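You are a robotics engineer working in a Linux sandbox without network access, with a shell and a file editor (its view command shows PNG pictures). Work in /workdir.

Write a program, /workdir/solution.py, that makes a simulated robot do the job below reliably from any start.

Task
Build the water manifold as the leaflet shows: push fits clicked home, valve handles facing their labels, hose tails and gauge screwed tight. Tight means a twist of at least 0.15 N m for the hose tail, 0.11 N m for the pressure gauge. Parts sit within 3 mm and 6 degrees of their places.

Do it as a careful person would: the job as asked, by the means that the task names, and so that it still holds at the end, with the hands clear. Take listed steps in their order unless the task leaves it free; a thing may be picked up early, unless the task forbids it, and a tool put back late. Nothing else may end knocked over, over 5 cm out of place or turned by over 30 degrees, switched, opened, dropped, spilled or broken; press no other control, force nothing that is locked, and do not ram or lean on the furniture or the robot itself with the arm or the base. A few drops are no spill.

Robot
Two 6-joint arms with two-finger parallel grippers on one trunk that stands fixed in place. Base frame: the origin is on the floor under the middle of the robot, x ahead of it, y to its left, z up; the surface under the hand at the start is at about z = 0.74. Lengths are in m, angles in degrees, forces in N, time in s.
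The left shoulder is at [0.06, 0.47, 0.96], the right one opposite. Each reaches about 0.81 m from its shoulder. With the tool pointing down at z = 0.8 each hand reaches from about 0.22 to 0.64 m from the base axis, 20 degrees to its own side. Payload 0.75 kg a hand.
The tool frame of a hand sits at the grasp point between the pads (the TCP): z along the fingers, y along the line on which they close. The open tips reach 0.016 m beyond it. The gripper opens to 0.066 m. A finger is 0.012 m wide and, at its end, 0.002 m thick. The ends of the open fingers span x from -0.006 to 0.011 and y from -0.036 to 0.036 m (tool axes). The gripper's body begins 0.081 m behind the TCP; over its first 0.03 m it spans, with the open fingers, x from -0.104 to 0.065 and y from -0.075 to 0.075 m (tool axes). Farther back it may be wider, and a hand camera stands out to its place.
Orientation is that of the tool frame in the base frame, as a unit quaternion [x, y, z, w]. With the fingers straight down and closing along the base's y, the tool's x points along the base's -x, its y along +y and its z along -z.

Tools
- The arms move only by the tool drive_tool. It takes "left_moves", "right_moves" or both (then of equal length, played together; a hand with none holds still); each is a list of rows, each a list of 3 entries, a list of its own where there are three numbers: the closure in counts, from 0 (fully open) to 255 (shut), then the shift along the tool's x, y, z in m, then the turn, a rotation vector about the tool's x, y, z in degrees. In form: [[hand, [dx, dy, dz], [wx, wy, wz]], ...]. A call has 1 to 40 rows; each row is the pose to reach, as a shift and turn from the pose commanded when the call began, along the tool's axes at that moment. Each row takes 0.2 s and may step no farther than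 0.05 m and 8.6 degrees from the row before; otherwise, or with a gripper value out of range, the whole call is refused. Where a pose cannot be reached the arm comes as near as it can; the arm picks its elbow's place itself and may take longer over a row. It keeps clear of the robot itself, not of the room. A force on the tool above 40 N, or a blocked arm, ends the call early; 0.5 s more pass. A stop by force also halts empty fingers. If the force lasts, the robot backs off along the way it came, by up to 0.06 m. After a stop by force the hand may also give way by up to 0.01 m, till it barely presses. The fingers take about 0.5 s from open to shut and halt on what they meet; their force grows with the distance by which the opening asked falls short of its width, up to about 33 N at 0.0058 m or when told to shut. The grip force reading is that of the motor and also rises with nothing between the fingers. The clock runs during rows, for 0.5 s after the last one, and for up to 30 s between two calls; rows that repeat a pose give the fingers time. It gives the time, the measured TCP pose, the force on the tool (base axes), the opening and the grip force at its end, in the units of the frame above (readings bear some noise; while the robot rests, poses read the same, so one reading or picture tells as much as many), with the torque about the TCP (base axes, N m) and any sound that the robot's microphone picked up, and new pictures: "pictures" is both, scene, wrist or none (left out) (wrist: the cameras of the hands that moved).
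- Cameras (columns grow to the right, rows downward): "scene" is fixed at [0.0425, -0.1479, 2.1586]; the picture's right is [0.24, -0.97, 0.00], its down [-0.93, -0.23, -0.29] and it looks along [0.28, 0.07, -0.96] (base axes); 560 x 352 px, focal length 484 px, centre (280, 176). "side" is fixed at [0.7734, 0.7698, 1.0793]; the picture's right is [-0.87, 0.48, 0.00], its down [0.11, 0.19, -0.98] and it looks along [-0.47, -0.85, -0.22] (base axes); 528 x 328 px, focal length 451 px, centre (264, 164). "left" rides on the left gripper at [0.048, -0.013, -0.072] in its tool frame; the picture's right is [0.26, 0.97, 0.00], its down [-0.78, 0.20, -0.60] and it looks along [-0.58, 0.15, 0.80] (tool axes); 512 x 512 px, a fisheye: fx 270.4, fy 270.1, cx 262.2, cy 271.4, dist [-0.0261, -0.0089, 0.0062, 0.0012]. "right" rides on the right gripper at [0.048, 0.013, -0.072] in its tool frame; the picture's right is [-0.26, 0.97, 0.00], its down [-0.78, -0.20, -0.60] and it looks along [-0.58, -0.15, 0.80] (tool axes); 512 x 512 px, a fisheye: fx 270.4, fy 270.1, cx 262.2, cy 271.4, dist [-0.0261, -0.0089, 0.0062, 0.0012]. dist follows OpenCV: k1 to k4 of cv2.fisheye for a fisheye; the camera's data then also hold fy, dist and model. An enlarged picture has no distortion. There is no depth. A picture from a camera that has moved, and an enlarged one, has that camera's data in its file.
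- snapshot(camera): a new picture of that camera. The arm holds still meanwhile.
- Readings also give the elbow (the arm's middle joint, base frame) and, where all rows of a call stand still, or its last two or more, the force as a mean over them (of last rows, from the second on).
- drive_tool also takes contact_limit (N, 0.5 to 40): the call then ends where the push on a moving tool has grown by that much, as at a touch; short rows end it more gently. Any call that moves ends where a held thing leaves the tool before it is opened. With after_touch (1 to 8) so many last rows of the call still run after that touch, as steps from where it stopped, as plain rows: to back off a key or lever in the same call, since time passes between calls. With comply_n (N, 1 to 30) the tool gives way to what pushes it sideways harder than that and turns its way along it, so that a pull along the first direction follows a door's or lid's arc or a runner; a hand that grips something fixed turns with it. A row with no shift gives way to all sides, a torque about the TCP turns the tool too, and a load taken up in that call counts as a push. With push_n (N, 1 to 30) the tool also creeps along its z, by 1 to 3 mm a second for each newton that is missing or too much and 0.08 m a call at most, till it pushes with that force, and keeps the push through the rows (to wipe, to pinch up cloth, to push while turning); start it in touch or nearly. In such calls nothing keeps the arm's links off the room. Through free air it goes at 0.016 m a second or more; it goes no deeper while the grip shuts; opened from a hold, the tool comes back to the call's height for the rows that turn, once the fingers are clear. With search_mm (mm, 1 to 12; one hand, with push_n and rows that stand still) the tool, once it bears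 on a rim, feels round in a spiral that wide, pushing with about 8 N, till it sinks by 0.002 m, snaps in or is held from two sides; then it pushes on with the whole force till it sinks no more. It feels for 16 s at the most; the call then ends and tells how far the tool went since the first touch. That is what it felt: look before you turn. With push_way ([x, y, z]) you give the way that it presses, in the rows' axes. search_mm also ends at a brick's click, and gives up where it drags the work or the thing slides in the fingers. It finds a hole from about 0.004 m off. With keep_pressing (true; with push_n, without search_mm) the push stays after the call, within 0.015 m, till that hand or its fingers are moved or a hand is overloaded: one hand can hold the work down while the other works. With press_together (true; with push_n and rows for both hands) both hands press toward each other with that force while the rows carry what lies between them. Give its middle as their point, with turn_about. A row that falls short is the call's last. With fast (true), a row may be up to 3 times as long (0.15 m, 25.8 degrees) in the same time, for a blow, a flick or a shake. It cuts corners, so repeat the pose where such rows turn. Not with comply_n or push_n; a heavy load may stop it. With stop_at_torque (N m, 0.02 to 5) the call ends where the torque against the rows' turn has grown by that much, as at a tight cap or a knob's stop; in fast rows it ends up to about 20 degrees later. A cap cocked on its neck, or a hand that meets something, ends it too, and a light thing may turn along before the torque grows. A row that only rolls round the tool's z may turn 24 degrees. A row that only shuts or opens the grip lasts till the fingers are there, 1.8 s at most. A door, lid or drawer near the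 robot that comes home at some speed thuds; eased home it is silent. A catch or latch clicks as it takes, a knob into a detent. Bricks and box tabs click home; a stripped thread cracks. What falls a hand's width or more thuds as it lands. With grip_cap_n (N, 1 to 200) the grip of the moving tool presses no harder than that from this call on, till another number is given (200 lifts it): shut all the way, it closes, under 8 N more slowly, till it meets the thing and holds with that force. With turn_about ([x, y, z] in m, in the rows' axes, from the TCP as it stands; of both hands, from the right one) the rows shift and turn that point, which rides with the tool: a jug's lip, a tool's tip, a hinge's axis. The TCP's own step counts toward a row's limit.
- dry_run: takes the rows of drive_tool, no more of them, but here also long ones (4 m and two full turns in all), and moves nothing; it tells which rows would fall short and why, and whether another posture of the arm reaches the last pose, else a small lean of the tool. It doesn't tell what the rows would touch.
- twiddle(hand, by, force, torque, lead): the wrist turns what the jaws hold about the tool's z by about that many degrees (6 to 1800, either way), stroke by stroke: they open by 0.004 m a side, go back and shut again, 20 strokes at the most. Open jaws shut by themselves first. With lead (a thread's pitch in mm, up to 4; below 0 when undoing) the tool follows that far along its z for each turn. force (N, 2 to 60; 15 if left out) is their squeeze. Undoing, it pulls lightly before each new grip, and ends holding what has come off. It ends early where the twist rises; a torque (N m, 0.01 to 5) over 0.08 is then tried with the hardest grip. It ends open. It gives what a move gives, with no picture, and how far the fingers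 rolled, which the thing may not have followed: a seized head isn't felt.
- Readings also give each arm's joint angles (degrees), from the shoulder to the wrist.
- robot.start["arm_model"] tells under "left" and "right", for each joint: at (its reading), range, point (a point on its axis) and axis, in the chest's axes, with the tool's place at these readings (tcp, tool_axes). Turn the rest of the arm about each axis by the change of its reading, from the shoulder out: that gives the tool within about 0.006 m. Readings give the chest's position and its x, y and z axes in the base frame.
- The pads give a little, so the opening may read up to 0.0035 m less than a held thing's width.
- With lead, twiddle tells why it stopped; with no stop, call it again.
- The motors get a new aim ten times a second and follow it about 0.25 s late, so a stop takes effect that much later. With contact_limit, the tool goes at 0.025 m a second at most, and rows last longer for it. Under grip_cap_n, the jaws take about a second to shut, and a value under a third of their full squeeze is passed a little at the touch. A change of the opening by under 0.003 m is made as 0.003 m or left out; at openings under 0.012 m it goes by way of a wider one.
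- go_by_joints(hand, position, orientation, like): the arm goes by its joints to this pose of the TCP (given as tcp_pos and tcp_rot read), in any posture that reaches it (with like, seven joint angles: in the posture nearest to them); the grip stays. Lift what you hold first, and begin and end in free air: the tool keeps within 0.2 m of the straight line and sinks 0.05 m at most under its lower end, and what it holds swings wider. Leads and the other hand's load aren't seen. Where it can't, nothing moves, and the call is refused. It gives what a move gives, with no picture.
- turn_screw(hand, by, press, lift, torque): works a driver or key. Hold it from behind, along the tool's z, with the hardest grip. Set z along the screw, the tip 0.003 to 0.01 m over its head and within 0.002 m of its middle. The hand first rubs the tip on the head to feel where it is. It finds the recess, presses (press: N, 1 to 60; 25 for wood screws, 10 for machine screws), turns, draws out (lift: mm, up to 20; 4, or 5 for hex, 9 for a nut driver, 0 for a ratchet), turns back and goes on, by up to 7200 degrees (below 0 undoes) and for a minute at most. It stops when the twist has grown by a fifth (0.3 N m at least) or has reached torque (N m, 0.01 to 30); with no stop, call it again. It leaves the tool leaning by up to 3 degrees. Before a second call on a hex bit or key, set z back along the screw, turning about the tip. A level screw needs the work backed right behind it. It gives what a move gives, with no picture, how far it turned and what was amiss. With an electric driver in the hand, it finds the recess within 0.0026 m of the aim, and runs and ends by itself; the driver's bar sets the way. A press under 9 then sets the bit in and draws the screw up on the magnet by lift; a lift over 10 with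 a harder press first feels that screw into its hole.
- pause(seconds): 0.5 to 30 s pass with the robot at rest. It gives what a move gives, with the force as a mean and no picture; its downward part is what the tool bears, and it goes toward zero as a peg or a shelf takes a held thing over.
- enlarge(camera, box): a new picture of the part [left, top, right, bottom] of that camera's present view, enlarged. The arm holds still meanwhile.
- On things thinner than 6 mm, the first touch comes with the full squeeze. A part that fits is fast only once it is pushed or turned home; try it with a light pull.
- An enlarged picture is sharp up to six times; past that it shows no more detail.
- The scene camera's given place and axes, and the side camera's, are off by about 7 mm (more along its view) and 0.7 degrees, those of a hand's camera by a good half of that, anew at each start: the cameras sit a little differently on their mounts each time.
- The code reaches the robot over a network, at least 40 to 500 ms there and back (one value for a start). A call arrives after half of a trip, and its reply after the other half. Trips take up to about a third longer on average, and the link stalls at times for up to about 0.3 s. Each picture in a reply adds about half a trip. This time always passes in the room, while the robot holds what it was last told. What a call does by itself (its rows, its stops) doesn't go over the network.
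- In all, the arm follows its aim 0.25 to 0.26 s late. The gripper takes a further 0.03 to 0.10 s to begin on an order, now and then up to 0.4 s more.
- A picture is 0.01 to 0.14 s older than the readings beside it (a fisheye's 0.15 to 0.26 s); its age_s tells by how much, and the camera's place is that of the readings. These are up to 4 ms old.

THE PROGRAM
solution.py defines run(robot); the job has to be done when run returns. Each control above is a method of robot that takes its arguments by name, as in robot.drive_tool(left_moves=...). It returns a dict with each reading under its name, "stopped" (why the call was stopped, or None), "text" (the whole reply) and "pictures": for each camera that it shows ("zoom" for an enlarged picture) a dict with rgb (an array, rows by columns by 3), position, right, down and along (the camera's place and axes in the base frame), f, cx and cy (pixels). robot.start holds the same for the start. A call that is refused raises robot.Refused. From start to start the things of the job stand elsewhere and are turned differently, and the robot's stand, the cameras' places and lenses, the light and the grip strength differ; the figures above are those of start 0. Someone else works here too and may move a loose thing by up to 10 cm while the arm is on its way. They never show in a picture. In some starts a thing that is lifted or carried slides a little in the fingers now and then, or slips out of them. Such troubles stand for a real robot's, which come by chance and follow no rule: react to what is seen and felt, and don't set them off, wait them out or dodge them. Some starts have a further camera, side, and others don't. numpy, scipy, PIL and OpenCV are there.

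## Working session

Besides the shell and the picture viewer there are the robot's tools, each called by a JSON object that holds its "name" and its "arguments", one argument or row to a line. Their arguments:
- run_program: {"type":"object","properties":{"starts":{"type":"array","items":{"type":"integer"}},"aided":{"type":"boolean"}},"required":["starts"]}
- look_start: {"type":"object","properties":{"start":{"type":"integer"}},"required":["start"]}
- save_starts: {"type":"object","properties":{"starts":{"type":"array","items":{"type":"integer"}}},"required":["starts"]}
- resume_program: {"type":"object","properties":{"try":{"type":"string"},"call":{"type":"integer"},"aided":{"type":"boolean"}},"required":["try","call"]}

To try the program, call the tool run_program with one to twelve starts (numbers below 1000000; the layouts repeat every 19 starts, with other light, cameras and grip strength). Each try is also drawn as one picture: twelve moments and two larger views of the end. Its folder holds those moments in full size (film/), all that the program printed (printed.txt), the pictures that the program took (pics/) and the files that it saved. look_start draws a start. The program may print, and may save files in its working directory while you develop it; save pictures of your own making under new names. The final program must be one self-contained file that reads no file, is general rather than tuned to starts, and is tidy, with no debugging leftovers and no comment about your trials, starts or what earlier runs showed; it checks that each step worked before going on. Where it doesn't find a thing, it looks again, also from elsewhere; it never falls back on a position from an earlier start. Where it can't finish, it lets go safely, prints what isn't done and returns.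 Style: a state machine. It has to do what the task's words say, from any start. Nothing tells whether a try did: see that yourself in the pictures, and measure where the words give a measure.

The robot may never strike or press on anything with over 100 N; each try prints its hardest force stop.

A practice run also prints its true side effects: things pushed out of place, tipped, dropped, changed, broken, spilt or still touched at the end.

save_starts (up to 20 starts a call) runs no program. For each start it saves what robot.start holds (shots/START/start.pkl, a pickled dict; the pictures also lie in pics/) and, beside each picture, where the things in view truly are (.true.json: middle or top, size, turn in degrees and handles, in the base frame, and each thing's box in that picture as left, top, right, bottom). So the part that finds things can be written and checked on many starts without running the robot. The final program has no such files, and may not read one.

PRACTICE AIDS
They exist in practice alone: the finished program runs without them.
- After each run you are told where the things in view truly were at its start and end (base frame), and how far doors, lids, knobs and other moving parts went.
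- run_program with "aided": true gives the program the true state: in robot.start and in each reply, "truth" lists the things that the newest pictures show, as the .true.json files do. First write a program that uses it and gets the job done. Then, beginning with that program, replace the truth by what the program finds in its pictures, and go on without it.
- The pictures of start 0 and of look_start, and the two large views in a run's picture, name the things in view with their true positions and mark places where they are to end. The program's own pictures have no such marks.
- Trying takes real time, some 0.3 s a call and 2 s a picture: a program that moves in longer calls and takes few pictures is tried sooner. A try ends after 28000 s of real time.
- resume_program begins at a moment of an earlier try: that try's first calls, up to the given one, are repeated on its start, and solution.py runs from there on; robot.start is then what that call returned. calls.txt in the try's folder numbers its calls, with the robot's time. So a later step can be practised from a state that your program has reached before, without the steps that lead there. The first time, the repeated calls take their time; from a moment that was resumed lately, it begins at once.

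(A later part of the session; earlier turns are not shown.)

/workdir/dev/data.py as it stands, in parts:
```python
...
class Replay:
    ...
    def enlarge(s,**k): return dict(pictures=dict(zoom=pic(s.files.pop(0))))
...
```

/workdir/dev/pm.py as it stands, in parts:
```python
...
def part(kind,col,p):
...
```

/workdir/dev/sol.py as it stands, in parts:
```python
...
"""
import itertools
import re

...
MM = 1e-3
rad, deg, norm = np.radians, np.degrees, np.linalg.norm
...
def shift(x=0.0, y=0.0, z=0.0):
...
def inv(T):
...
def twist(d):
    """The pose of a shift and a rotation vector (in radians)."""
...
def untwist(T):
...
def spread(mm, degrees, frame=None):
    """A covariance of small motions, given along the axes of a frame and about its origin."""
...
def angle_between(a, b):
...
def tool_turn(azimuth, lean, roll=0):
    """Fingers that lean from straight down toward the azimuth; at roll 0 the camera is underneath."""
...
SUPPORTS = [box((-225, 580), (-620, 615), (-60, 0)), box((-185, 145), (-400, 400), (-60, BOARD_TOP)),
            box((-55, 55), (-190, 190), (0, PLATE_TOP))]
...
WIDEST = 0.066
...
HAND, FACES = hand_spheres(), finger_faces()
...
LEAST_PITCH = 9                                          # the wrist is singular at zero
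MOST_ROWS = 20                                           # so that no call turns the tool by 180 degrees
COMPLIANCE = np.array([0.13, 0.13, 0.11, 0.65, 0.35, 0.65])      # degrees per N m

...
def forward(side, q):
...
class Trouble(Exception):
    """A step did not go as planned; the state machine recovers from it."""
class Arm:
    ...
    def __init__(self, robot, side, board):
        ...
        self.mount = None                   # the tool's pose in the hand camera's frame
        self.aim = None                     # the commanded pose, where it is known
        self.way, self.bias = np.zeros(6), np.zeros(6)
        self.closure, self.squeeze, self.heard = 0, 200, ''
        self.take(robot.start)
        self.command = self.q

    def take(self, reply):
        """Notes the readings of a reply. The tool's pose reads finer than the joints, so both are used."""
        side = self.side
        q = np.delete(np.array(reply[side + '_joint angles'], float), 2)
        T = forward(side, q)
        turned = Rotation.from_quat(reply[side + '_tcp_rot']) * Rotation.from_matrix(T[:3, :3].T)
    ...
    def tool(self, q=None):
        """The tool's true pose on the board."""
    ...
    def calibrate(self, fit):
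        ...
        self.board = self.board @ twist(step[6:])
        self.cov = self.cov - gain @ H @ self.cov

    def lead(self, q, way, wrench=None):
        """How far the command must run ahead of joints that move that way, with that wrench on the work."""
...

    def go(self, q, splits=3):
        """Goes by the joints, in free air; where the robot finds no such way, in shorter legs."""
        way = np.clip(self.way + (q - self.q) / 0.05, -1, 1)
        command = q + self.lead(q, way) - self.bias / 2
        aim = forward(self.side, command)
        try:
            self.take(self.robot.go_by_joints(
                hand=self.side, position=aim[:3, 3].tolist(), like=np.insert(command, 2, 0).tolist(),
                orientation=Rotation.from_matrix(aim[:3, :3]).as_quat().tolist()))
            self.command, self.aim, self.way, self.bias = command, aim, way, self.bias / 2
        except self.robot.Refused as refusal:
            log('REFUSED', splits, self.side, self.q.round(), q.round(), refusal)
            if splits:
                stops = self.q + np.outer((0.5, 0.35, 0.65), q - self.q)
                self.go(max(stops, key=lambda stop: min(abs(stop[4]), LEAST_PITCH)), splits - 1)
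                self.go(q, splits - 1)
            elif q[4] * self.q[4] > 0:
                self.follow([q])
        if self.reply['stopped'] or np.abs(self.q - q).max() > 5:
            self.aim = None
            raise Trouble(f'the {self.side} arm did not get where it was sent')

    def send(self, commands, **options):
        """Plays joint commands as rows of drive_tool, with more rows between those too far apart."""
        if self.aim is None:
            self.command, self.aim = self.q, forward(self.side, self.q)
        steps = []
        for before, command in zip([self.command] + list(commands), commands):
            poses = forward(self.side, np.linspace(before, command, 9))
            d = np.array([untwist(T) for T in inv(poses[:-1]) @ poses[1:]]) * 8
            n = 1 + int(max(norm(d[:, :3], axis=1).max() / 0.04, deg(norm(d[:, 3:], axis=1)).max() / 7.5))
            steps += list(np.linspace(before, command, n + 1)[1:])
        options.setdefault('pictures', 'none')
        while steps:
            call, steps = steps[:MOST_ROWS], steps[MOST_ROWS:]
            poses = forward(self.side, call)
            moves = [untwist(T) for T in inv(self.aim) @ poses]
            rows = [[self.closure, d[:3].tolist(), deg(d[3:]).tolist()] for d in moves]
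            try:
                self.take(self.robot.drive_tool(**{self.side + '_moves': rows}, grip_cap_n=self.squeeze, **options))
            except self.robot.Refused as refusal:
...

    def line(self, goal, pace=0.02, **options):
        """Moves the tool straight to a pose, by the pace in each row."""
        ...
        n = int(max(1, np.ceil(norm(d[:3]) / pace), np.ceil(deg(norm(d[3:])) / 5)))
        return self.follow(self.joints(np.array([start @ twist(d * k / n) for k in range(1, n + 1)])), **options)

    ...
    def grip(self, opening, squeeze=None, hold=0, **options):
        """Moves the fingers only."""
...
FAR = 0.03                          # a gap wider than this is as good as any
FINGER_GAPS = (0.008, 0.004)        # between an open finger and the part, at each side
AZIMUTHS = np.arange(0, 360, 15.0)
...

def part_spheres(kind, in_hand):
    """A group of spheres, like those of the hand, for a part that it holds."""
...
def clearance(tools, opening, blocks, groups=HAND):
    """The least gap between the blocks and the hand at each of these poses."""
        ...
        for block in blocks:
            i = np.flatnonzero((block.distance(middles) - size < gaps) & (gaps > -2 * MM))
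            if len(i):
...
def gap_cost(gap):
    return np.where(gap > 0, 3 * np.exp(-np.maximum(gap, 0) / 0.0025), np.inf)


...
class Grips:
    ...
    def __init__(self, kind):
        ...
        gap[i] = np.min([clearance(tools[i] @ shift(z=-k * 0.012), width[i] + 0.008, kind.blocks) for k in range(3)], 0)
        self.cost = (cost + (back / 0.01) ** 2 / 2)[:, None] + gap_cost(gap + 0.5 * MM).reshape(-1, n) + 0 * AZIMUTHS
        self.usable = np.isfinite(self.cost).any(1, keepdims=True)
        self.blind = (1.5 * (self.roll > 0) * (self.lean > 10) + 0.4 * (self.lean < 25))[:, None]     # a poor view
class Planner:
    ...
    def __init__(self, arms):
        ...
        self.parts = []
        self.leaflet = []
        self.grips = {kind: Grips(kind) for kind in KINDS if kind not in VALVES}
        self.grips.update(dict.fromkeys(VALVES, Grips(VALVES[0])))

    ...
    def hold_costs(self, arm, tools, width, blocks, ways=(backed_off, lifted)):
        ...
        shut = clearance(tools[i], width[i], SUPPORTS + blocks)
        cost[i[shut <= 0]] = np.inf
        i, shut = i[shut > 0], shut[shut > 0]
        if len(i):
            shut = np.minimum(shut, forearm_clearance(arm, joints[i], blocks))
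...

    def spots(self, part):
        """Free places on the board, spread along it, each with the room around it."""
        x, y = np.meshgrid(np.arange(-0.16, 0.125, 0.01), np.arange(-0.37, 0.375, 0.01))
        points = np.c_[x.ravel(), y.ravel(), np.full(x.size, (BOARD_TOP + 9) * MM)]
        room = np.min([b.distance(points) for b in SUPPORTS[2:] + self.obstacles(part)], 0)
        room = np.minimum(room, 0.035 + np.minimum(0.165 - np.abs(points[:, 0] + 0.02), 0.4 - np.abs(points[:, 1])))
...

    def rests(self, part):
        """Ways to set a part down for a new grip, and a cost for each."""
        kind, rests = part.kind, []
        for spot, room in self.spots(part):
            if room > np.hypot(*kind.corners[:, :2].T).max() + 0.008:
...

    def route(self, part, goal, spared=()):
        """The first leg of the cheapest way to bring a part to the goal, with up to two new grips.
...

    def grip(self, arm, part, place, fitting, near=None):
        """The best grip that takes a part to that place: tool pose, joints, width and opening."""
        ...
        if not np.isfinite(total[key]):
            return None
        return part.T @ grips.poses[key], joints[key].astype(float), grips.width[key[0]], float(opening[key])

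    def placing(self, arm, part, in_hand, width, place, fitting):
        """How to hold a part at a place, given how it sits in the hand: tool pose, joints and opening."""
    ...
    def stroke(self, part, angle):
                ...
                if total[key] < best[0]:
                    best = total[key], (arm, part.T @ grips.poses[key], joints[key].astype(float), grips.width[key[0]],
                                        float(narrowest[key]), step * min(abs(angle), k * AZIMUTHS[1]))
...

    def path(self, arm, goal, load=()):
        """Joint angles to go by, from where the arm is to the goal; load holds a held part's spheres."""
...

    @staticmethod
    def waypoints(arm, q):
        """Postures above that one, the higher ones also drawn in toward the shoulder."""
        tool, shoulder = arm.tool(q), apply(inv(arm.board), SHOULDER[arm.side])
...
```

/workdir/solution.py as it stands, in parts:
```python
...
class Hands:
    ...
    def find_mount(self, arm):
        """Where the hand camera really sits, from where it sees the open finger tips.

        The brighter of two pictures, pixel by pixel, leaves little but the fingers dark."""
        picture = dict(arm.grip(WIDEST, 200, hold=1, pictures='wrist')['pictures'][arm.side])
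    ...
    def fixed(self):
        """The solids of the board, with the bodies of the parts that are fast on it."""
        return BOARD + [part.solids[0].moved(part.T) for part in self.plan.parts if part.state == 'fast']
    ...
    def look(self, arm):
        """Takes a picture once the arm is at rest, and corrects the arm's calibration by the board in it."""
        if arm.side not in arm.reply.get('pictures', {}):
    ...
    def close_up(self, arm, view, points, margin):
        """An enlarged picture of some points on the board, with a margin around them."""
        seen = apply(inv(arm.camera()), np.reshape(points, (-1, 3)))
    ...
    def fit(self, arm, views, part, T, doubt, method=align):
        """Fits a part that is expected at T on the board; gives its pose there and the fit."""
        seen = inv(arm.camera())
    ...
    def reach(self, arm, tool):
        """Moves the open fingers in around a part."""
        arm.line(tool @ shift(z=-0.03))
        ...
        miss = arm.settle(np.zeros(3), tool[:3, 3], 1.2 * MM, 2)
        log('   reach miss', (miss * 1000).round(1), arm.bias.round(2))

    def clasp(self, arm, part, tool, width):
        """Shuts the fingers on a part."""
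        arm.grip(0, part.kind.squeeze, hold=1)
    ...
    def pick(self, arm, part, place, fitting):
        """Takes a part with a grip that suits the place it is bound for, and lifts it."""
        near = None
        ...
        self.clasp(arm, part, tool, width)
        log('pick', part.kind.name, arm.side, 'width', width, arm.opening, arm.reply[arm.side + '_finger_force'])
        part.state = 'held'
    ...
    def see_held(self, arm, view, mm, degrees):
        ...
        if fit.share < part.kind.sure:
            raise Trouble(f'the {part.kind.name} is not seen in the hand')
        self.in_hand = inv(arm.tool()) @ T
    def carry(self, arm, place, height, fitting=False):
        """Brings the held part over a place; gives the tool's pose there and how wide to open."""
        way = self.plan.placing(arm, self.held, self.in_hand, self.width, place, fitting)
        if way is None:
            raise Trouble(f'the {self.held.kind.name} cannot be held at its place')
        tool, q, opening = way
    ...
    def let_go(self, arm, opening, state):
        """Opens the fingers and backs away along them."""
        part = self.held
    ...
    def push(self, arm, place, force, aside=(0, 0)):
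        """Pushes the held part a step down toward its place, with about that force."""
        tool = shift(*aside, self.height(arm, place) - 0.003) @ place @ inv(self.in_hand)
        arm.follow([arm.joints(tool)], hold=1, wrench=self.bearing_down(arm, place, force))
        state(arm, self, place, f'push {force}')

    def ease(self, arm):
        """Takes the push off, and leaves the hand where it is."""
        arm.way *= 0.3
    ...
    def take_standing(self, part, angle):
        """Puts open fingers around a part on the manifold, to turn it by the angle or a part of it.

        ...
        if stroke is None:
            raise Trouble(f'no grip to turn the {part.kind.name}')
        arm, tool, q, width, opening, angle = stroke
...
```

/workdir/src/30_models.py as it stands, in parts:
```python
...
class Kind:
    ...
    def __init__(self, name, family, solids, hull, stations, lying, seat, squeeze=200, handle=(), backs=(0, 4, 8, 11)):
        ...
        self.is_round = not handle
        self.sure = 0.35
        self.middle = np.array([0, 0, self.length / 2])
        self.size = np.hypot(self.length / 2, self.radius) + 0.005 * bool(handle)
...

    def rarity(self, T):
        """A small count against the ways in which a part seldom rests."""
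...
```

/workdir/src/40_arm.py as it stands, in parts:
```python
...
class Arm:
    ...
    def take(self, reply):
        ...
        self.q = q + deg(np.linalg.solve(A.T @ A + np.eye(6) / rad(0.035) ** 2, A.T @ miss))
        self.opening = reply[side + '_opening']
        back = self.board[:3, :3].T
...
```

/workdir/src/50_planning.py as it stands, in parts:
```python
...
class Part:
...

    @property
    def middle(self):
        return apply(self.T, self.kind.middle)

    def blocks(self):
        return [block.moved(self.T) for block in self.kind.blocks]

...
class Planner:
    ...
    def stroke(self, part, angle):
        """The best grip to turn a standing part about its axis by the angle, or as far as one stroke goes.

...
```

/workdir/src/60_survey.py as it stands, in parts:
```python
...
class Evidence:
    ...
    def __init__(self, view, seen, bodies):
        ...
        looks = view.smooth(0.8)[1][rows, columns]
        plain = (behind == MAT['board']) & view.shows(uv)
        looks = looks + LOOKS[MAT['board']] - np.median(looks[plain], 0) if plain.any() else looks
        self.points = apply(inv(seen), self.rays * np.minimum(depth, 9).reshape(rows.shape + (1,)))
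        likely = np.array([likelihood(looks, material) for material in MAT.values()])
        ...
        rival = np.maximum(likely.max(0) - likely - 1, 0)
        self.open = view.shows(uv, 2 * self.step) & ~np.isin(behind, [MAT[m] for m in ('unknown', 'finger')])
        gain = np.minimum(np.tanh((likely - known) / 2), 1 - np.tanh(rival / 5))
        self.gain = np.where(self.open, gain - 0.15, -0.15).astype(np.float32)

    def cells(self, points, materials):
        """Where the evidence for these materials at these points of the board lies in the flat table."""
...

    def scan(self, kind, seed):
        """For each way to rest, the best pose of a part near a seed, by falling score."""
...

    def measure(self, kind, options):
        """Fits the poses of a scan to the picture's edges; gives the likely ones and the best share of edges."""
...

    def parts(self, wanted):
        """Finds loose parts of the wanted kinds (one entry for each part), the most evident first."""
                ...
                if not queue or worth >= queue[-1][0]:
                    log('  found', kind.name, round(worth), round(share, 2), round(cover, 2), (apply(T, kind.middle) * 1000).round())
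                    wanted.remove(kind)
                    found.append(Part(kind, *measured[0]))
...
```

```bash
cd /workdir; cp -r src /tmp/src_old; python - <<'E'
import re
def sub(path,old,new,count=1):
    s=open(path).read(); assert s.count(old)>=1,(path,old); open(path,'w').write(s.replace(old,new,count))
def between(path,a,b,new):
    s=open(path).read(); i=s.index(a); j=s.index(b,i) if b else len(s); open(path,'w').write(s[:i]+new+s[j:])
A='src/40_arm.py'
sub(A,"MOST_ROWS = 20                                           # so that no call turns the tool by 180 degrees\n","MOST_ROWS = 40\n")
sub(A,"""        self.aim = None                     # the commanded pose, where it is known
        self.way, self.bias = np.zeros(6), np.zeros(6)
""","""        self.bias = np.zeros(6)             # the lag of each joint that the model of sag and friction misses
""")
sub(A,"""        self.take(robot.start)
        self.command = self.q
""","""        self.take(robot.start)
        self.at_rest()

    def at_rest(self):
        \"\"\"Takes the motors' command to be what holds the arm where it is, as it is after any stop.\"\"\"
        self.way = np.zeros(6)
        self.command = self.q + self.lead(self.q, self.way)
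""")
between(A,"    def go(self, q, splits=3):","    def line(self",'''    def go(self, q, splits=3):
        """Goes by the joints, in free air; where the robot finds no such way, in shorter legs."""
        way = np.clip(self.way + (q - self.q) / 0.05, -1, 1)
        command = q + self.lead(q, way) - self.bias / 2
        aim = forward(self.side, command)
        try:
            self.take(self.robot.go_by_joints(
                hand=self.side, position=aim[:3, 3].tolist(), like=np.insert(command, 2, 0).tolist(),
                orientation=Rotation.from_matrix(aim[:3, :3]).as_quat().tolist()))
            self.command, self.way, self.bias = command, way, self.bias / 2
        except self.robot.Refused as refusal:
            log('REFUSED', splits, self.side, self.q.round(), q.round(), refusal)  #dev
            if splits:
                stops = self.q + np.outer((0.5, 0.35, 0.65), q - self.q)
                self.go(max(stops, key=lambda stop: min(abs(stop[4]), LEAST_PITCH)), splits - 1)
                self.go(q, splits - 1)
            elif q[4] * self.q[4] > 0:
                self.follow([q])
        self.check_arrival(q)

    def glide(self, q):
        """Goes the same way gently, in rows; these cannot pass a straight wrist."""
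        n = int(np.ceil((np.abs(q - self.q) / [3, 3, 3, 6, 6, 6]).max()))
        path = np.linspace(self.q, q, n + 1)[1:]
        straight = np.flatnonzero(np.abs(path[:-1, 4]) < LEAST_PITCH)
        if len(straight):
            self.follow(path[:straight[0]])
            self.go(path[straight[-1] + 1])
            path = path[straight[-1] + 2:]
        self.follow(path)
        self.check_arrival(q)

    def check_arrival(self, q):
        if self.reply['stopped'] or np.abs(self.q - q).max() > 5:
            self.at_rest()
            raise Trouble(f'the {self.side} arm did not get where it was sent')

    def send(self, commands, **options):
        """Plays joint commands as rows of drive_tool, with more rows between those too far apart."""
        steps = []
        for before, command in zip([self.command] + list(commands), commands):
            poses = forward(self.side, np.linspace(before, command, 9))
            d = np.array([untwist(T) for T in inv(poses[:-1]) @ poses[1:]]) * 8
            n = 1 + int(max(norm(d[:, :3], axis=1).max() / 0.04, deg(norm(d[:, 3:], axis=1)).max() / 7.5))
            steps += list(np.linspace(before, command, n + 1)[1:])
        pictures = options.pop('pictures', 'none')
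        while steps:
            moves = [untwist(T) for T in inv(forward(self.side, self.command)) @ forward(self.side, steps[:MOST_ROWS])]
            moves = list(itertools.takewhile(lambda d: norm(d[3:]) < rad(150), moves))
            rows = [[self.closure, d[:3].tolist(), deg(d[3:]).tolist()] for d in moves]
            try:
                self.take(self.robot.drive_tool(**{self.side + '_moves': rows}, **options, grip_cap_n=self.squeeze,
                                                pictures=pictures if len(rows) == len(steps) else 'none'))
            except self.robot.Refused as refusal:
                raise Trouble(f'the {self.side} arm refused a move: {refusal}')
            self.command, steps = steps[len(rows) - 1], steps[len(rows):]
            if self.reply['stopped']:
                self.at_rest()
                break
        return self.reply

    def follow(self, path, hold=0, wrench=None, joints=6, **options):
        """Follows joint angles, one row each; only so many joints from the shoulder get a new command.

        With a wrench it works against something, and a stop is no trouble."""
        if not len(path):
            return
        if not np.isfinite(path).all():
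            raise Trouble(f'the {self.side} arm cannot reach there')
        commands, before, start = [], self.q, self.q
        for q in path:
            self.way = np.clip(self.way + (q - before) / 0.04, -1, 1)
            commands.append(np.where(np.arange(6) < joints, q + self.lead(q, self.way, wrench), self.command))
            before = q
        stopped = self.send(commands + commands[-1:] * hold, **options)['stopped']
        if wrench is None:
            if stopped:
                raise Trouble(f'the {self.side} arm was {stopped}')
            asked = (np.abs(self.way) > 0.9) & (np.abs(path[-1] - start) > 0.04) & (np.arange(6) < joints)
            gain = np.array([0.6, 0.6, 0.6, 0.15, 0.5, 0.15])
            self.bias += asked * gain * np.clip(path[-1] - self.q, -0.4, 0.4)

''')
sub(A,"        return self.follow(self.joints(np.array([start @ twist(d * k / n) for k in range(1, n + 1)])), **options)","        self.follow(self.joints(np.array([start @ twist(d * k / n) for k in range(1, n + 1)])), **options)")
sub(A,"        self.cov = self.cov - gain @ H @ self.cov\n","        self.cov = self.cov - gain @ H @ self.cov\n        self.cov[6:, 6:] += spread([0.25, 0.25, 0], [0, 0, 0.04])      # the board is loose\n")

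P='src/50_planning.py'
sub(P,"""    return np.where(gap > 0, 3 * np.exp(-np.maximum(gap, 0) / 0.0025), np.inf)
""","""    scrape = np.where(gap < 0, 7 - 6000 * gap, 0)
    return np.where(gap > LEAST_GAP, 3 * np.exp(-np.maximum(gap, 0) / 0.0025) + scrape, np.inf)
""")
sub(P,"FINGER_GAPS = (0.008, 0.004) ","LEAST_GAP = -1.8 * MM               # where nothing else will do, a finger may scrape along something\nFINGER_GAPS = (0.008, 0.004) ")
sub(P,"(gaps > -2 * MM))","(gaps > -4 * MM))")
sub(P,"""        self.cost = (cost + (back / 0.01) ** 2 / 2)[:, None] + gap_cost(gap + 0.5 * MM).reshape(-1, n) + 0 * AZIMUTHS
""","""        near = np.where(gap > -0.5 * MM, gap_cost(gap + 0.5 * MM), np.inf)
        self.cost = (cost + (back / 0.01) ** 2 / 2)[:, None] + near.reshape(-1, n) + 0 * AZIMUTHS
""")
sub(P,"""        cost[i[shut <= 0]] = np.inf
        i, shut = i[shut > 0], shut[shut > 0]
""","""        cost[i[shut <= LEAST_GAP]] = np.inf
        i, shut = i[shut > LEAST_GAP], shut[shut > LEAST_GAP]
""")
sub(P,"    def spots(self, part):\n","    @staticmethod\n    def spots(blocks):\n")
sub(P,"SUPPORTS[2:] + self.obstacles(part)], 0)","SUPPORTS[2:] + blocks], 0)")
sub(P,"def rests(self, part):","def rests(self, part, blocks):")
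sub(P,"self.spots(part):","self.spots(blocks):")
between(P,"    def route(self, part, goal","    def grip(self, arm",'''    def least_pick_cost(self, part, blocks):
        return min(self.pick_costs(arm, part.kind, [part.T], blocks).min() for arm in self.arms)

    def route(self, part, goal, spared=(), later=None):
        """The first leg of the cheapest way to bring a part to the goal, with up to two new grips.

        With later, the part is first set down where it can still be taken once these blocks are there."""
        kind, blocks, regrip = part.kind, self.obstacles(part, *spared), 3.0
        picks = [self.pick_costs(arm, kind, [part.T], blocks)[0] for arm in self.arms]
        best = Leg(np.inf, part, None, None)
        if not any(np.isfinite(pick).any() for pick in picks):
            return best
        blocks = blocks + (later or [])
        fits = [self.fit_costs(arm, kind, goal, blocks) for arm in self.arms]
        for arm, pick, fit in zip(self.arms, picks, fits):
            if later is None and (pick + fit).min() < best.cost:
                best = Leg((pick + fit).min(), part, arm, goal)
        places, extra = self.rests(part, blocks)
        for regrips in (1, 2):
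            if best.cost < regrip * regrips + 2.5 or not places:
                break
            rests = [self.pick_costs(arm, kind, places, blocks, np.isfinite(pick) | np.isfinite(fit) | (regrips > 1))
                     for arm, pick, fit in zip(self.arms, picks, fits)]
            onward = extra + regrip + np.min([(rest + fit).min((1, 2)) for rest, fit in zip(rests, fits)], 0)
            if regrips > 1:
                onward = extra + regrip + np.min([(rest + (rest + onward[:, None, None]).min(0)).min((1, 2))
                                                  for rest in rests], 0)
            for arm, pick, rest in zip(self.arms, picks, rests):
                total = (pick + rest).min((1, 2)) + onward
                if total.min() < best.cost:
                    best = Leg(total.min(), part, arm, places[total.argmin()])
        return best

''')
sub(P,'''def part_spheres(kind, in_hand):''','''Leg = collections.namedtuple('Leg', 'cost part arm place')      # one arm takes one part to one place


def part_spheres(kind, in_hand):''')
sub(P,"""            return None
        return part.T @ grips.poses[key], joints""","""            return None
        self.last = grips, key[0]
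        return part.T @ grips.poses[key], joints""")
sub(P,"        self.leaflet = []\n","        self.leaflet = []\n        self.last = None        # the style of the grip that was planned last\n")
sub(P,"    def placing(self, arm",'''    def regret(self):
        """Makes the last grip, and those like it, less likely to be chosen again."""
        if self.last:
            grips, style = self.last
            grips.cost[(grips.lean == grips.lean[style]) & (grips.roll == grips.roll[style])] += 1.5
        self.last = None

    def placing(self, arm''')
sub(P,"""                    best = total[key], (arm,""","""                    self.last = grips, key[0]
                    best = total[key], (arm,""")
between(P,"    def path(self, arm",None,'''    def viewpoint(self, arm, target, azimuth, lean, distance):
        """The cost and the joints of a view of a point, with the fingers pointing at it about that way."""
        turns = tool_turn(AZIMUTHS, np.arange(0, 61, 15.0)[:, None]).reshape(-1, 4, 4)
        tools, blocks = shift(*target) @ turns @ shift(z=-distance), SUPPORTS + self.obstacles()
        cost, joints = posture_costs(arm, tools, ())
        gap = np.minimum(clearance(tools, WIDEST, blocks), forearm_clearance(arm, joints, blocks))
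        cost += gap_cost(gap - 0.02) + angle_between(tools[:, :3, 2], tool_turn(azimuth, lean)[:3, 2]) / 20
        return cost.min(), joints[cost.argmin()]

    def path(self, arm, goal, load=()):
        """Joint angles to go by, from where the arm is to the goal; load holds a held part's spheres.

        The legs between random postures are taken for free until the most promising ones have been checked."""
        blocks, groups, random = SUPPORTS + self.obstacles(), HAND + list(load), np.random.default_rng(0)
        ends = np.array([arm.q, goal])

        def room(q):
            tools = arm.tool(q)
            gap = np.minimum(clearance(tools, arm.opening, blocks, groups), forearm_clearance(arm, q, blocks))
            return tools[:, :3, 3], gap

        def risk(tcp):
            """Of losing a part that slips out there."""
            beyond = (tcp[..., 0] < -0.19) | (np.abs(tcp[..., 1]) > 0.45)
            return bool(load) * (2500 * np.maximum(tcp[..., 2] - 0.08, 0) + 1000 * beyond)

        def fine(tcp, gap):
            near = 0.8 * end_gaps - 2 * MM + 0.2 * norm(tcp[..., None, :] - end_points, axis=-1)
            return gap > np.minimum(near.min(-1), 0.022)

        end_points, end_gaps = room(ends)
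        for count in (60, 250, 600):
            nodes = np.vstack([ends, self.waypoints(arm, ends, count, random)])
            tcp, gap = room(nodes)
            nodes, tcp = nodes[fine(tcp, gap)], tcp[fine(tcp, gap)]
            length = norm(tcp - tcp[:, None], axis=2)
            graph = 30 + np.abs(nodes - nodes[:, None]).max(2) + length * (100 + 0.8 * risk((tcp + tcp[:, None]) / 2))
            checked = np.eye(len(nodes), dtype=bool)
            for _ in range(40):
                far, before = dijkstra(graph, indices=[0, 1], return_predecessors=True)
                if np.isinf(far[1, 0]):
                    break
                stops = [0]
                while stops[-1] != 1:
                    stops.append(before[1, stops[-1]])
                if checked[stops[:-1], stops[1:]].all():
                    return nodes[stops[1:]]
                promise = np.where(checked, np.inf, far[0, :, None] + graph + far[1])
                a, b = np.unravel_index(np.argsort(promise, axis=None)[:60], graph.shape)
                t = np.linspace(0, 1, 25)[:, None, None]
                way, gap = room((nodes[a] + t * (nodes[b] - nodes[a])).reshape(-1, 6))
                way, gap = way.reshape(len(t), -1, 3), gap.reshape(len(t), -1)
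                free = fine(way, gap).all(0) & (norm(way - way[0] - t * (way[-1] - way[0]), axis=2).max(0) < 0.17)
                free &= way[..., 2].min(0) > np.minimum(way[0, :, 2], way[-1, :, 2]) - 0.035
                cost = 30 + np.abs(nodes[a] - nodes[b]).max(1) + 3000 * (FAR - gap.mean(0))
                cost += (norm(np.diff(way, axis=0), axis=2) * (100 + risk(way[1:]))).sum(0)
                graph[a, b] = graph[b, a] = np.where(free, cost, np.inf)
                checked[a, b] = checked[b, a] = True
        raise Trouble(f'no free path for the {arm.side} arm')

    @staticmethod
    def waypoints(arm, ends, count, random):
        """Postures above both ends of a way, drawn in toward the shoulder, and strewn about between them."""
        t = np.clip(random.uniform(-0.3, 1.3, (count, 1)), 0, 1)
        q = ends[0] + t * (ends[1] - ends[0])
        q[:, 3:] += random.normal(0, 30, (count, 3)) * random.random((count, 1))
        tools, (a, b) = arm.tool(q), arm.tool(ends)[:, :3, 3]
        tools[:, :3, 3] = a + t * (b - a) + random.normal(0, 0.08, (count, 3)) * random.random((count, 1))
        tools[:, 2, 3] = random.uniform(0.07, 0.36, count)
        found = [arm.joints(tools, q[:, 4] < 0)]
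        for end in ends:
            found.append(arm.joints(shift(z=np.array([0.03, 0.06, 0.12, 0.2])) @ arm.tool(end), end[4] < 0))
            found.append([np.r_[end[0], -12, 100, wrist] for wrist in (end[3:], (0, 60, 0))])
        found = np.vstack(found)
        return found[np.isfinite(joint_cost(found))]

''')
sub('src/00_geometry.py',"import itertools\n","import collections\nimport itertools\n")
E
cat > build.py <<'E'
"""build.py [extra.py ...]: joins src/*.py into dev/sol.py; with extras (or 'final') also into solution.py. 'final' drops the lines marked #dev"""
import glob,sys
s='\n\n\n'.join(open(f).read().strip('\n') for f in sorted(glob.glob('/workdir/src/[0-9]*.py')))+'\n'
open('/workdir/dev/sol.py','w').write(s+'\ndef log(*a): pass\n')
if sys.argv[1:]==['final']:
    open('/workdir/solution.py','w').write(''.join(l for l in s.splitlines(True) if not l.rstrip().endswith('#dev')))
elif sys.argv[1:]:
    open('/workdir/solution.py','w').write(s+''.join('\n\n'+open(f).read() for f in sys.argv[1:]))
E
python build.py; tail -5 src/00_geometry.py
```

```text
def tool_turn(azimuth, lean, roll=0):
    """Fingers that lean from straight down toward the azimuth; at roll 0 the camera is underneath."""
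    return rz(azimuth) @ ry(180 - np.asarray(lean)) @ rz(roll)
```

```bash
cd /workdir; cat > dev/ed.py <<'E'
def sub(path,old,new,count=1):
    path='/workdir/src/'+path if '/' not in path else path
    s=open(path).read(); assert s.count(old)>=1,(path,old); open(path,'w').write(s.replace(old,new,count))
def between(path,a,b,new):
    path='/workdir/src/'+path if '/' not in path else path
    s=open(path).read(); i=s.index(a); j=s.index(b,i) if b else len(s); open(path,'w').write(s[:i]+new+s[j:])
G,SH,F,M,A,P,S,H,B='00_geometry.py 10_shapes.py 20_fitting.py 30_models.py 40_arm.py 50_planning.py 60_survey.py 70_hands.py 80_builder.py'.split()
E
PYTHONPATH=dev python - <<'E'
from ed import *
sub(P,"near = 0.8 * end_gaps - 2 * MM +","near = end_gaps - 0.2 * np.abs(end_gaps) - 2 * MM +")
sub(S,"""        plain = (behind == MAT['board']) & view.shows(uv)
        looks = looks + LOOKS[MAT['board']] - np.median(looks[plain], 0) if plain.any() else looks
""","""        self.open = view.shows(uv, 2 * self.step) & ~np.isin(behind, [MAT[m] for m in ('unknown', 'finger')])
        plain = self.open & (behind == MAT['board'])
        plain = plain if plain.sum() > 0.15 * self.open.sum() else self.open
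        looks = looks + np.median((LOOKS[behind] - looks)[plain], 0) if plain.any() else looks
""")
sub(S,"""        self.open = view.shows(uv, 2 * self.step) & ~np.isin(behind, [MAT[m] for m in ('unknown', 'finger')])
        gain =""","""        gain =""")
sub(S,"""    def scan(self, kind, seed):""","""    def hides(self, kind, T):
        \"\"\"The share of a part that lies behind the known bodies or outside the picture.\"\"\"
        points = apply(self.seen @ T, kind.template(self.seen @ T)[0])
        behind = cast(self.bodies, unit(points))[0] < norm(points, axis=1) - 4 * MM
        return np.mean(behind | ~self.view.shows(self.view.project(points)))

    def scan(self, kind, seed):""")
between(S,"    def measure(self, kind, options):","    def parts(self",'''    def judge(self, kind, guesses, mm):
        """Fits guesses, each a list of variants, to the edges; gives the likely poses and the best share of edges."""
        fits = []
        for variants in guesses:
            for k, T in enumerate(distinct(kind, variants)):
                fit = align([self.view], kind.solids, self.seen @ T, rest_doubt(kind, T, mm), self.bodies)
                T = tidy(kind, inv(self.seen) @ fit.T)
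                fits.append((fit.share + self.cover(kind, T) - 0.02 * k - kind.rarity(T), T, fit.share))
        fits.sort(key=lambda fit: -fit[0])
        self.table = [(round(w, 2), round(s, 2)) for w, _, s in fits]  #dev
        return distinct(kind, [T for worth, T, _ in fits if worth > fits[0][0] - 0.25])[:5], fits[0][2]

    def measure(self, kind, options):
        """Judges the best poses of a scan."""
        guesses = [T for score, T in options if score > 0.7 * options[0][0]][:3]
        guesses += [kind.reversed(T) for T in guesses if kind.family == 'riser']
        return self.judge(kind, [[self.lay(kind, T, margin) for margin in MARGINS] for T in guesses], 2)

''')
sub(S,"(apply(T, kind.middle) * 1000).round())\n","(apply(T, kind.middle) * 1000).round())  #dev\n")
sub(M,"    def rarity(self, T):","""    def reversed(self, T):
        return T @ shift(z=self.length) @ ry(180)

    def rarity(self, T):""")
sub(M,"        self.sure = 0.35\n","")
sub(P,"""    def blocks(self):
        return""","""    @property
    def mouth(self):
        return apply(self.T, [0, 0, self.kind.length])

    def blocks(self):
        return""")
E
cat > src/70_hands.py <<'E'
# ------------------------------------------------------------------------------------ looking
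PARKED = np.array([84.0, -40, 128, 0, 88, 0])
LEAST_SHARE, GOOD_SHARE = 0.35, 0.6         # of a part's edges, for it to count as seen, and as seen beyond doubt


class Eyes:
    """Measures through the cameras of the hands, and keeps track of what a hand holds."""

    def __init__(self, robot, plan):
        self.robot, self.plan, self.arms = robot, plan, plan.arms
        self.held = self.in_hand = None     # the part in a hand, and its pose in the tool's frame

    def find_mount(self, arm):
        """Where the hand camera really sits, from where it sees the open finger tips.

        The brighter of two pictures, pixel by pixel, leaves little but the fingers dark."""
        picture = dict(arm.grip(WIDEST, 200, hold=1, pictures='wrist')['pictures'][arm.side])
        if self.robot.start[arm.side + '_opening'] > WIDEST - MM and arm.side in self.robot.start['pictures']:
            picture['rgb'] = np.maximum(picture['rgb'], self.robot.start['pictures'][arm.side]['rgb'])
        view = View(picture)
        stated = inv(view.stated) @ forward(arm.side, arm.q)
        tips = finger_solids(WIDEST, FINGER[:2], 0)
        starts = [search([view], tips, shift(z=k * 0.006) @ stated, spread(3, 0.1, inv(stated))) for k in range(-2, 3)]
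        fits = [refine([view], tips, stated, spread(4, 0.3, inv(stated)), start=start) for start in starts]
        arm.mount = max(fits, key=lambda fit: fit.share).T
        log('mount', arm.side, [round(fit.share, 2) for fit in fits], show(inv(stated) @ arm.mount))  #dev

    def fixed(self, *spared):
        """The solids of the board, with the bodies of the parts that are fast on it."""
        return BOARD + [p.solids[0].moved(p.T) for p in self.plan.parts if p.state == 'fast' and p not in spared]

    def scenery(self, seen, *spared):
        """What a camera that sees the board at that pose may see besides the fixed solids."""
        parts = [p for p in self.plan.parts if p not in spared and p is not self.held]
        return [(TABLE, seen)] + [(p.solids[p.state == 'fast':], seen @ p.T) for p in parts]

    def around(self, arm, *spared):
        """The same for a hand's camera, with the fingers and what they hold."""
        bodies = self.scenery(inv(arm.camera()), *spared) + [(finger_solids(arm.opening), arm.mount)]
        if self.held and self.held not in spared:
            bodies.append((self.held.solids, arm.mount @ self.in_hand))
        return bodies

    def evidence(self, arm, view, *spared):
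        seen = inv(arm.camera())
        return Evidence(view, seen, [(self.fixed(*spared) + TRIM, seen)] + self.around(arm, *spared))

    def fit(self, arm, view, part, T, doubt):
        """Fits a part that is expected at T on the board; gives its pose there and the fit."""
        seen = inv(arm.camera())
        fit = align([view], part.solids, seen @ T, doubt, self.around(arm, part) + [(self.fixed(part), seen)])
        return arm.camera() @ fit.T, fit

    def look(self, arm):
        """Takes a picture once the arm is at rest, and corrects the arm's calibration by the board in it."""
        if arm.side not in arm.reply.get('pictures', {}):
            arm.send([arm.command] * 2, pictures='wrist')
        view = View(arm.reply['pictures'][arm.side])
        doubt = 2 * arm.board_doubt() + spread(1.5, 0.5, arm.tool())
        at_hand = adjoint(inv(arm.tool())) @ doubt @ adjoint(inv(arm.tool())).T
        unsure = np.trace(at_hand[:3, :3]) > (4.5 * MM) ** 2
        for method in (refine, align)[int(unsure):]:
            fit = method([view], self.fixed(), inv(arm.camera()), doubt, self.around(arm))
            log('    look', arm.side, method.__name__, round(fit.share, 2), round(fit.count), show(inv(arm.tool()) @ arm.camera() @ fit.T @ arm.tool()))  #dev
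            if fit.share > 0.55 and fit.count > 60:
                arm.calibrate(fit)
                break
        return view

    def close_up(self, arm, view, points, margin):
        """An enlarged picture of some points on the board, with a margin around them."""
        seen = apply(inv(arm.camera()), np.reshape(points, (-1, 3)))
        uv, reach = view.project(seen), view.f * margin / norm(seen, axis=1)[:, None]
        low, high = (uv - reach).min(0), (uv + reach).max(0)
        half = np.clip((high - low).max() / 2, 45, 150)
        corner = np.clip((low + high) / 2 - half, 0, view.size - 2 * half)
        box = np.r_[corner, corner + 2 * half].round().astype(int).tolist()
        return View(self.robot.enlarge(camera=arm.side, box=box)['pictures']['zoom'])

    def locate(self, arm, part):
        """Corrects a resting part's pose by a close look, or forgets the part if it is not there."""
        kind, view = part.kind, self.look(arm)
        for _ in range(3):
            before = part.middle
            close = self.evidence(arm, self.close_up(arm, view, before, kind.size + 0.015), part)
            guesses = [part.T, *part.others] + [kind.reversed(part.T)] * (kind.family == 'riser')
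            poses, share = close.judge(kind, [guesses], 4)
            log('locate', kind.name, close.table, round(close.cover(kind, poses[0]), 2), show(inv(shift(*before)) @ poses[0] @ inv(part.T) @ shift(*before)))  #dev
            if share < GOOD_SHARE:
                options = [close.measure(kind, close.scan(kind, seed)) for seed in close.seeds(kind)[:2]]
                poses, share = close.judge(kind, [[poses[0]] + [found[0] for found, _ in options]], 2)
                log('  again', close.table, round(close.cover(kind, poses[0]), 2), show(inv(shift(*before)) @ poses[0] @ inv(part.T) @ shift(*before)))  #dev
            note_fit(self, arm, close.view, part, part.T, poses[0], share)  #dev
            if share < LEAST_SHARE or close.cover(kind, poses[0]) < 0.05:
                break
            part.T, part.others = poses[0], ()
            tell(arm, part)  #dev
            if norm(part.middle - before) < 0.008:
                return
        self.plan.parts.remove(part)
        raise Trouble(f'the {kind.name} is not where it was seen')

    def see_held(self, arm, view, mm, degrees):
        """Measures how the held part sits between the fingers; it may have slid there."""
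        part, T = self.held, arm.tool() @ self.in_hand
        close, fits = self.close_up(arm, view, apply(T, part.kind.corners), 0.008), []
        for mm, degrees, discount in ((mm, degrees, 0), (6, 14, 0.06)):
            doubt = spread([mm, 0.5, mm], [1, degrees, 1], inv(self.in_hand))
            found, fit = self.fit(arm, close, part, T, doubt + spread(0, [0, 0, degrees * (not part.kind.is_round)]))
            log('held', part.kind.name, round(fit.share, 2), round(fit.count), show(inv(arm.tool()) @ found @ inv(self.in_hand)))  #dev
            fits.append((fit.share - discount, found))
            if fit.share > GOOD_SHARE + 0.1:
                break
        share, found = max(fits, key=lambda option: option[0])
        note_fit(self, arm, close, part, T, found, share)  #dev
        if share < LEAST_SHARE:
            raise Trouble(f'the {part.kind.name} is not seen in the hand')
        self.in_hand = inv(arm.tool()) @ found

    def see_manifold(self, arm, view, point, reach=0.03):
        """How far from its nominal place this arm now finds a point of the manifold, and the close-up of it."""
        close = self.close_up(arm, view, point, reach)
        doubt = arm.board_doubt() + spread(0.7, 0.1, shift(*point))
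        fit = refine([view, close], self.fixed(), inv(arm.camera()), doubt, self.around(arm), reaches=(6, 3))
        log('    shift', round(fit.share, 2), round(fit.count), ((apply(arm.camera() @ fit.T, point) - point) * 1000).round(1))  #dev
        if fit.share < LEAST_SHARE:
            raise Trouble('the manifold is not where it was seen')
        return shift(*apply(arm.camera() @ fit.T, point) - point), close

    def see_standing(self, arm, part, goal):
        """Measures a part that stands in or near its place; gives its pose and whether a handle showed well."""
        kind = part.kind
        moved, close = self.see_manifold(arm, self.look(arm), part.middle, kind.size + 0.008)
        T = moved @ upright_to(part.T, shift(*goal[:2, 3], part.T[2, 3]))
        evidence = self.evidence(arm, close, part)
        if not kind.is_round:
            T = T @ rz(max(np.arange(-180, 180, 6.0), key=lambda a: evidence.cover(kind, T @ rz(a)) - abs(a) / 2000))
        found, fit = self.fit(arm, close, part, T, spread([1, 1, 2.5], [1.5, 1.5, 5]))
        log('  standing', kind.name, round(fit.share, 2), round(evidence.cover(kind, found), 2), show(inv(goal) @ inv(moved) @ found), deg(np.sqrt(fit.cov[5, 5])).round(2))  #dev
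        note_fit(self, arm, close, part, T, found, fit.share)  #dev
        tell(arm, part)  #dev
        if fit.share < LEAST_SHARE:
            return None, False
        return inv(moved) @ found, fit.share > 0.55 and fit.cov[5, 5] < rad(0.5) ** 2


# ----------------------------------------------------------------------------------- handling
Stroke = collections.namedtuple('Stroke', 'arm axis tool width opening angle')


class Hands(Eyes):
    """Moves the arms among the parts, and the parts with them."""

    def __init__(self, robot, plan):
        super().__init__(robot, plan)
        self.width = self.taken_at = None   # of the grip on the held part

    def travel(self, arm, q):
        """Takes an arm to joint angles by a free path, with the other arm out of the way."""
        if not np.isfinite(q).all():
            raise Trouble(f'the {arm.side} arm cannot reach there')
        if q is not PARKED:
            self.park(*(other for other in self.arms if other is not arm))
        for stop in self.plan.path(arm, q, [part_spheres(self.held.kind, self.in_hand)] if self.held else []):
            if self.held:
                arm.glide(stop)
            else:
                arm.go(stop)

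    def park(self, *arms):
        for arm in arms:
            if np.abs(arm.q - PARKED).max() > 5:
                self.travel(arm, PARKED)

    def go_and_look(self, arms, target, azimuth, lean, distance):
        """Points the best placed of the arms' cameras at a target; gives that arm and its view."""
        views = [self.plan.viewpoint(arm, target, azimuth, lean, distance) for arm in arms]
        (cost, q), arm = min(zip(views, arms), key=lambda option: option[0][0])
        if np.isinf(cost):
            return None, None
        self.travel(arm, q)
        if arm.mount is None:
            self.find_mount(arm)
        return arm, self.look(arm)

    def approach(self, arm, tool, q, opening):
        """Brings the open fingers before a grip."""
        self.travel(arm, arm.joints(backed_off(tool), q[4] < 0))
        arm.grip(opening, 200, hold=1, pictures='wrist')

    @staticmethod
    def reach(arm, tool):
        """Moves the open fingers in around a part."""
        arm.line(tool @ shift(z=-0.03))
        arm.line(tool, pace=0.012)
        if norm(arm.tool()[:3, 3] - tool[:3, 3]) > 0.007:
            raise Trouble(f'something is in the way of the {arm.side} hand')
        miss = arm.settle(np.zeros(3), tool[:3, 3], 1.2 * MM, 2)
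        log('   reach miss', (miss * 1000).round(1), 'lean', angle_between(tool[:3, 2], [0, 0, -1]).round(), arm.q.round())  #dev

    @staticmethod
    def clasp(arm, kind, width):
        """Shuts the fingers on a part."""
        arm.grip(0, kind.squeeze, hold=1)
        if not -0.007 < arm.opening - width < 0.003:
            raise Trouble(f'the fingers did not close on the {kind.name}')

    @staticmethod
    def withdraw(arm, opening):
        """Opens the fingers and backs away along them."""
        arm.grip(opening, 200, hold=1)
        arm.line(backed_off(arm.tool()), pace=0.014, hold=2, pictures='wrist')

    def pick(self, arm, part, place, fitting):
        """Takes a part with a grip that suits the place it is bound for, and lifts it."""
        kind, near = part.kind, None
        for _ in range(5):
            grip = self.plan.grip(arm, part, place, fitting, near)
            if grip is None:
                raise Trouble(f'no grip on the {kind.name}')
            tool, q, self.width, opening = grip
            if near is not None and np.abs(q - near).max() < 20:
                break
            self.approach(arm, tool, q, opening)
            self.locate(arm, part)
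            near = q
        else:
            raise Trouble(f'the {kind.name} looks different from each side')
        if abs(arm.opening - opening) > 2 * MM:
            arm.grip(opening)
        self.reach(arm, tool)
        self.clasp(arm, kind, self.width)
        log('pick', kind.name, arm.side, 'width', self.width, arm.opening, arm.reply[arm.side + '_finger_force'])  #dev
        self.held, self.in_hand, self.taken_at, part.state = part, inv(tool) @ part.T, (tool, q), 'held'
        if kind is WASHER:
            across, squash = self.in_hand[1, :3] * [1, 1, 0], 1 - (arm.opening + 0.5 * MM) / self.width
            part.solids = [WASHER.solids[0].moved(pose(np.eye(3) - squash * np.outer(across, across), (0, 0, 0)))]
        arm.line(lifted(arm.tool()), pace=0.015, hold=2, pictures='wrist')
        self.see_held(arm, self.look(arm), 3, 6)

    def carry(self, arm, place, height, fitting=False):
        """Brings the held part over a place; gives the tool's pose there and how wide to open."""
        way = self.plan.placing(arm, self.held, self.in_hand, self.width, place, fitting)
        if way is None:
            raise Trouble(f'the {self.held.kind.name} cannot be held at its place')
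        tool, q, opening = way
        self.travel(arm, arm.joints(lifted(tool), q[4] < 0))
        arm.line(shift(z=height) @ tool, hold=2, pictures='wrist')
        return tool, opening

    def let_go(self, arm, opening, state):
        part = self.held
        part.T, part.state, part.solids, self.held = arm.tool() @ self.in_hand, state, part.kind.solids, None
        self.withdraw(arm, opening)

    def lower(self, arm, T, opening):
        """Lets the held part down till it rests at T, and leaves it there."""
        part, low = self.held, shift(z=-0.3 * MM) @ T
        arm.line(low @ inv(self.in_hand), pace=0.005)
        miss = arm.settle(self.in_hand[:3, 3], low[:3, 3], MM, 2)
        log('set down', (miss * 1000).round(1), arm.force.round(1))  #dev
        self.let_go(arm, opening, 'loose')
        part.T = T

    def set_down(self, arm, place):
        part = self.held
        tool, opening = self.carry(arm, place, 0.015)
        self.see_held(arm, self.look(arm), 1.5, 3)
        self.lower(arm, upright_to(tool @ self.in_hand, place), opening)
        self.locate(arm, part)

    def put_back(self, arm):
        """Returns the held part to where it was taken."""
        tool, q = self.taken_at
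        self.travel(arm, arm.joints(lifted(tool), q[4] < 0))
        corners = apply(tool @ self.in_hand, self.held.kind.corners)
        rise = np.clip((ground(corners[:, :2], -2 * MM) - corners[:, 2]).max(), 0, 0.02)
        self.lower(arm, shift(z=rise) @ tool @ self.in_hand, open_width(self.width, FINGER_GAPS[1]))

    def offer(self, arm, goal, height, carrier):
        """Holds the part over the mouth of its place, which lies so high over the goal and may be a carrier's.

        Gives the part's pose at the goal as this arm finds it, the mouth's offset and how wide to open there."""
        tool, opening = self.carry(arm, goal, height + 0.008, True)
        view = self.look(arm)
        self.see_held(arm, view, 1.5, 3)
        moved, close = self.see_manifold(arm, view, goal[:3, 3] + [0, 0, height - 0.012])
        aside = np.zeros(2)
        if carrier:
            socket = inv(carrier.T) @ shift(*carrier.T[:2, 3], SOCKET_TOP * MM)
            found, fit = self.fit(arm, close, carrier, moved @ carrier.T, spread(0.3, [1, 1, 0.5], socket))
            aside = (apply(found @ inv(carrier.T), carrier.mouth) - apply(moved, carrier.mouth))[:2] * (fit.share > 0.5)
            log('    carrier', round(fit.share, 2), (aside * 1000).round(1))  #dev
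        return upright_to(tool @ self.in_hand, moved @ goal), aside, opening

    def enter(self, arm, place, height, depth):
        """Lines the held part up so high over a place, and lowers it by the depth."""
        arm.line(shift(z=height + 0.003) @ place @ inv(self.in_hand), pace=0.004)
        arm.settle(self.in_hand[:3, 3], place[:3, 3] + [0, 0, height + 0.002], 0.8 * MM, 2)
        state(arm, self, place, 'offered')  #dev
        arm.line(shift(z=height - depth) @ place @ inv(self.in_hand), pace=0.003)
        state(arm, self, place, 'lowered')  #dev

    def height(self, arm, place):
        return (arm.tool() @ self.in_hand)[2, 3] - place[2, 3]

    @staticmethod
    def bearing_down(arm, axis, force):
        """The wrench about the TCP of a push down an upright axis."""
        return np.r_[0, 0, -force, np.cross(axis[:3, 3] - arm.tool()[:3, 3], [0, 0, -force])]

    def push(self, arm, place, force):
        """Pushes the held part a step down toward its place, with about that force."""
        tool = shift(z=self.height(arm, place) - 0.003) @ place @ inv(self.in_hand)
        arm.follow([arm.joints(tool)], hold=1, wrench=self.bearing_down(arm, place, force))
        state(arm, self, place, f'push {force}')  #dev
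        if arm.opening < self.width / 2:
            raise Trouble(f'the {self.held.kind.name} slipped out of the fingers')

    @staticmethod
    def ease(arm):
        """Takes the push off, and leaves the hand where it is."""
        arm.way *= 0.3
        arm.follow([arm.q], wrench=np.zeros(6))

    def take_standing(self, part, angle):
        """Puts open fingers around a part on the manifold, to turn it by the angle or a part of it."""
        stroke = self.plan.stroke(part, angle)
        if stroke is None:
            raise Trouble(f'no grip to turn the {part.kind.name}')
        arm, tool, q, width, opening, angle = stroke
        self.approach(arm, tool, q, opening)
        moved = self.see_manifold(arm, self.look(arm), part.middle - [0, 0, 0.012])[0]
        self.reach(arm, moved @ tool)
        log('  stroke', arm.side, 'width', width, 'angle', round(angle, 1))  #dev
        return Stroke(arm, moved @ part.T, moved @ tool, width, opening, angle)

    @staticmethod
    def swing(stroke, start, end, pace=6.5, **options):
        """Turns the hand about the stroke's axis from one angle to another; gives the angle reached."""
        arm, axis, tool = stroke[:3]
        angles = np.linspace(start, end, int(abs(end - start) / pace) + 2)[1:]
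        arm.follow(arm.joints(axis @ rz(angles) @ inv(axis) @ tool), **options)
        middle = (start + end) / 2
        return middle + wrap(heading((arm.tool() @ inv(tool))[:3, 0]) - middle)

    def wrench_on(self, stroke, kind, angle, force, **options):
        """Grips, bears down, turns and lets go; gives the angle turned and whether the twist stopped the turn."""
        arm = stroke.arm
        self.clasp(arm, kind, stroke.width)
        for share in (0.5, 1) if force > 15 else ():
            self.swing(stroke, 0, 0, hold=1, wrench=self.bearing_down(arm, stroke.axis, share * force))
        before = arm.torque[2], arm.force[2]  #dev
        turned = self.swing(stroke, 0, angle, wrench=self.bearing_down(arm, stroke.axis, force), **options)
        stopped = arm.reply['stopped']
        log(f'  turned {turned:.1f} of {angle:.1f} F{force} {bool(stopped)} tz {before[0]:.2f} {arm.torque[2]:.2f} Fz {before[1]:.0f} {arm.force[2]:.0f}', show(inv(stroke.axis @ rz(turned)) @ arm.tool() @ inv(stroke.tool) @ stroke.axis), arm.opening)  #dev
        if stopped and 'torque' not in stopped:
            raise Trouble(f'the {arm.side} arm was {stopped}')
        if not stopped:
            self.ease(arm)
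        arm.grip(stroke.opening, 200, hold=1)
        return turned, bool(stopped)
E
cat > src/80_builder.py <<'E'
# -------------------------------------------------------------------------- the state machine
Thread = collections.namedtuple('Thread', 'pitch turn force torque')
THREADS = {TAIL: Thread(1.9 * MM, 1140, 28, 0.21),      # its turn till tight, the push and the twist to tighten with
           GAUGE: Thread(1.34 * MM, 1080, 14, 0.16)}
PUSHES = (6, 12, 18, 24, 28, 32, 35, 38)
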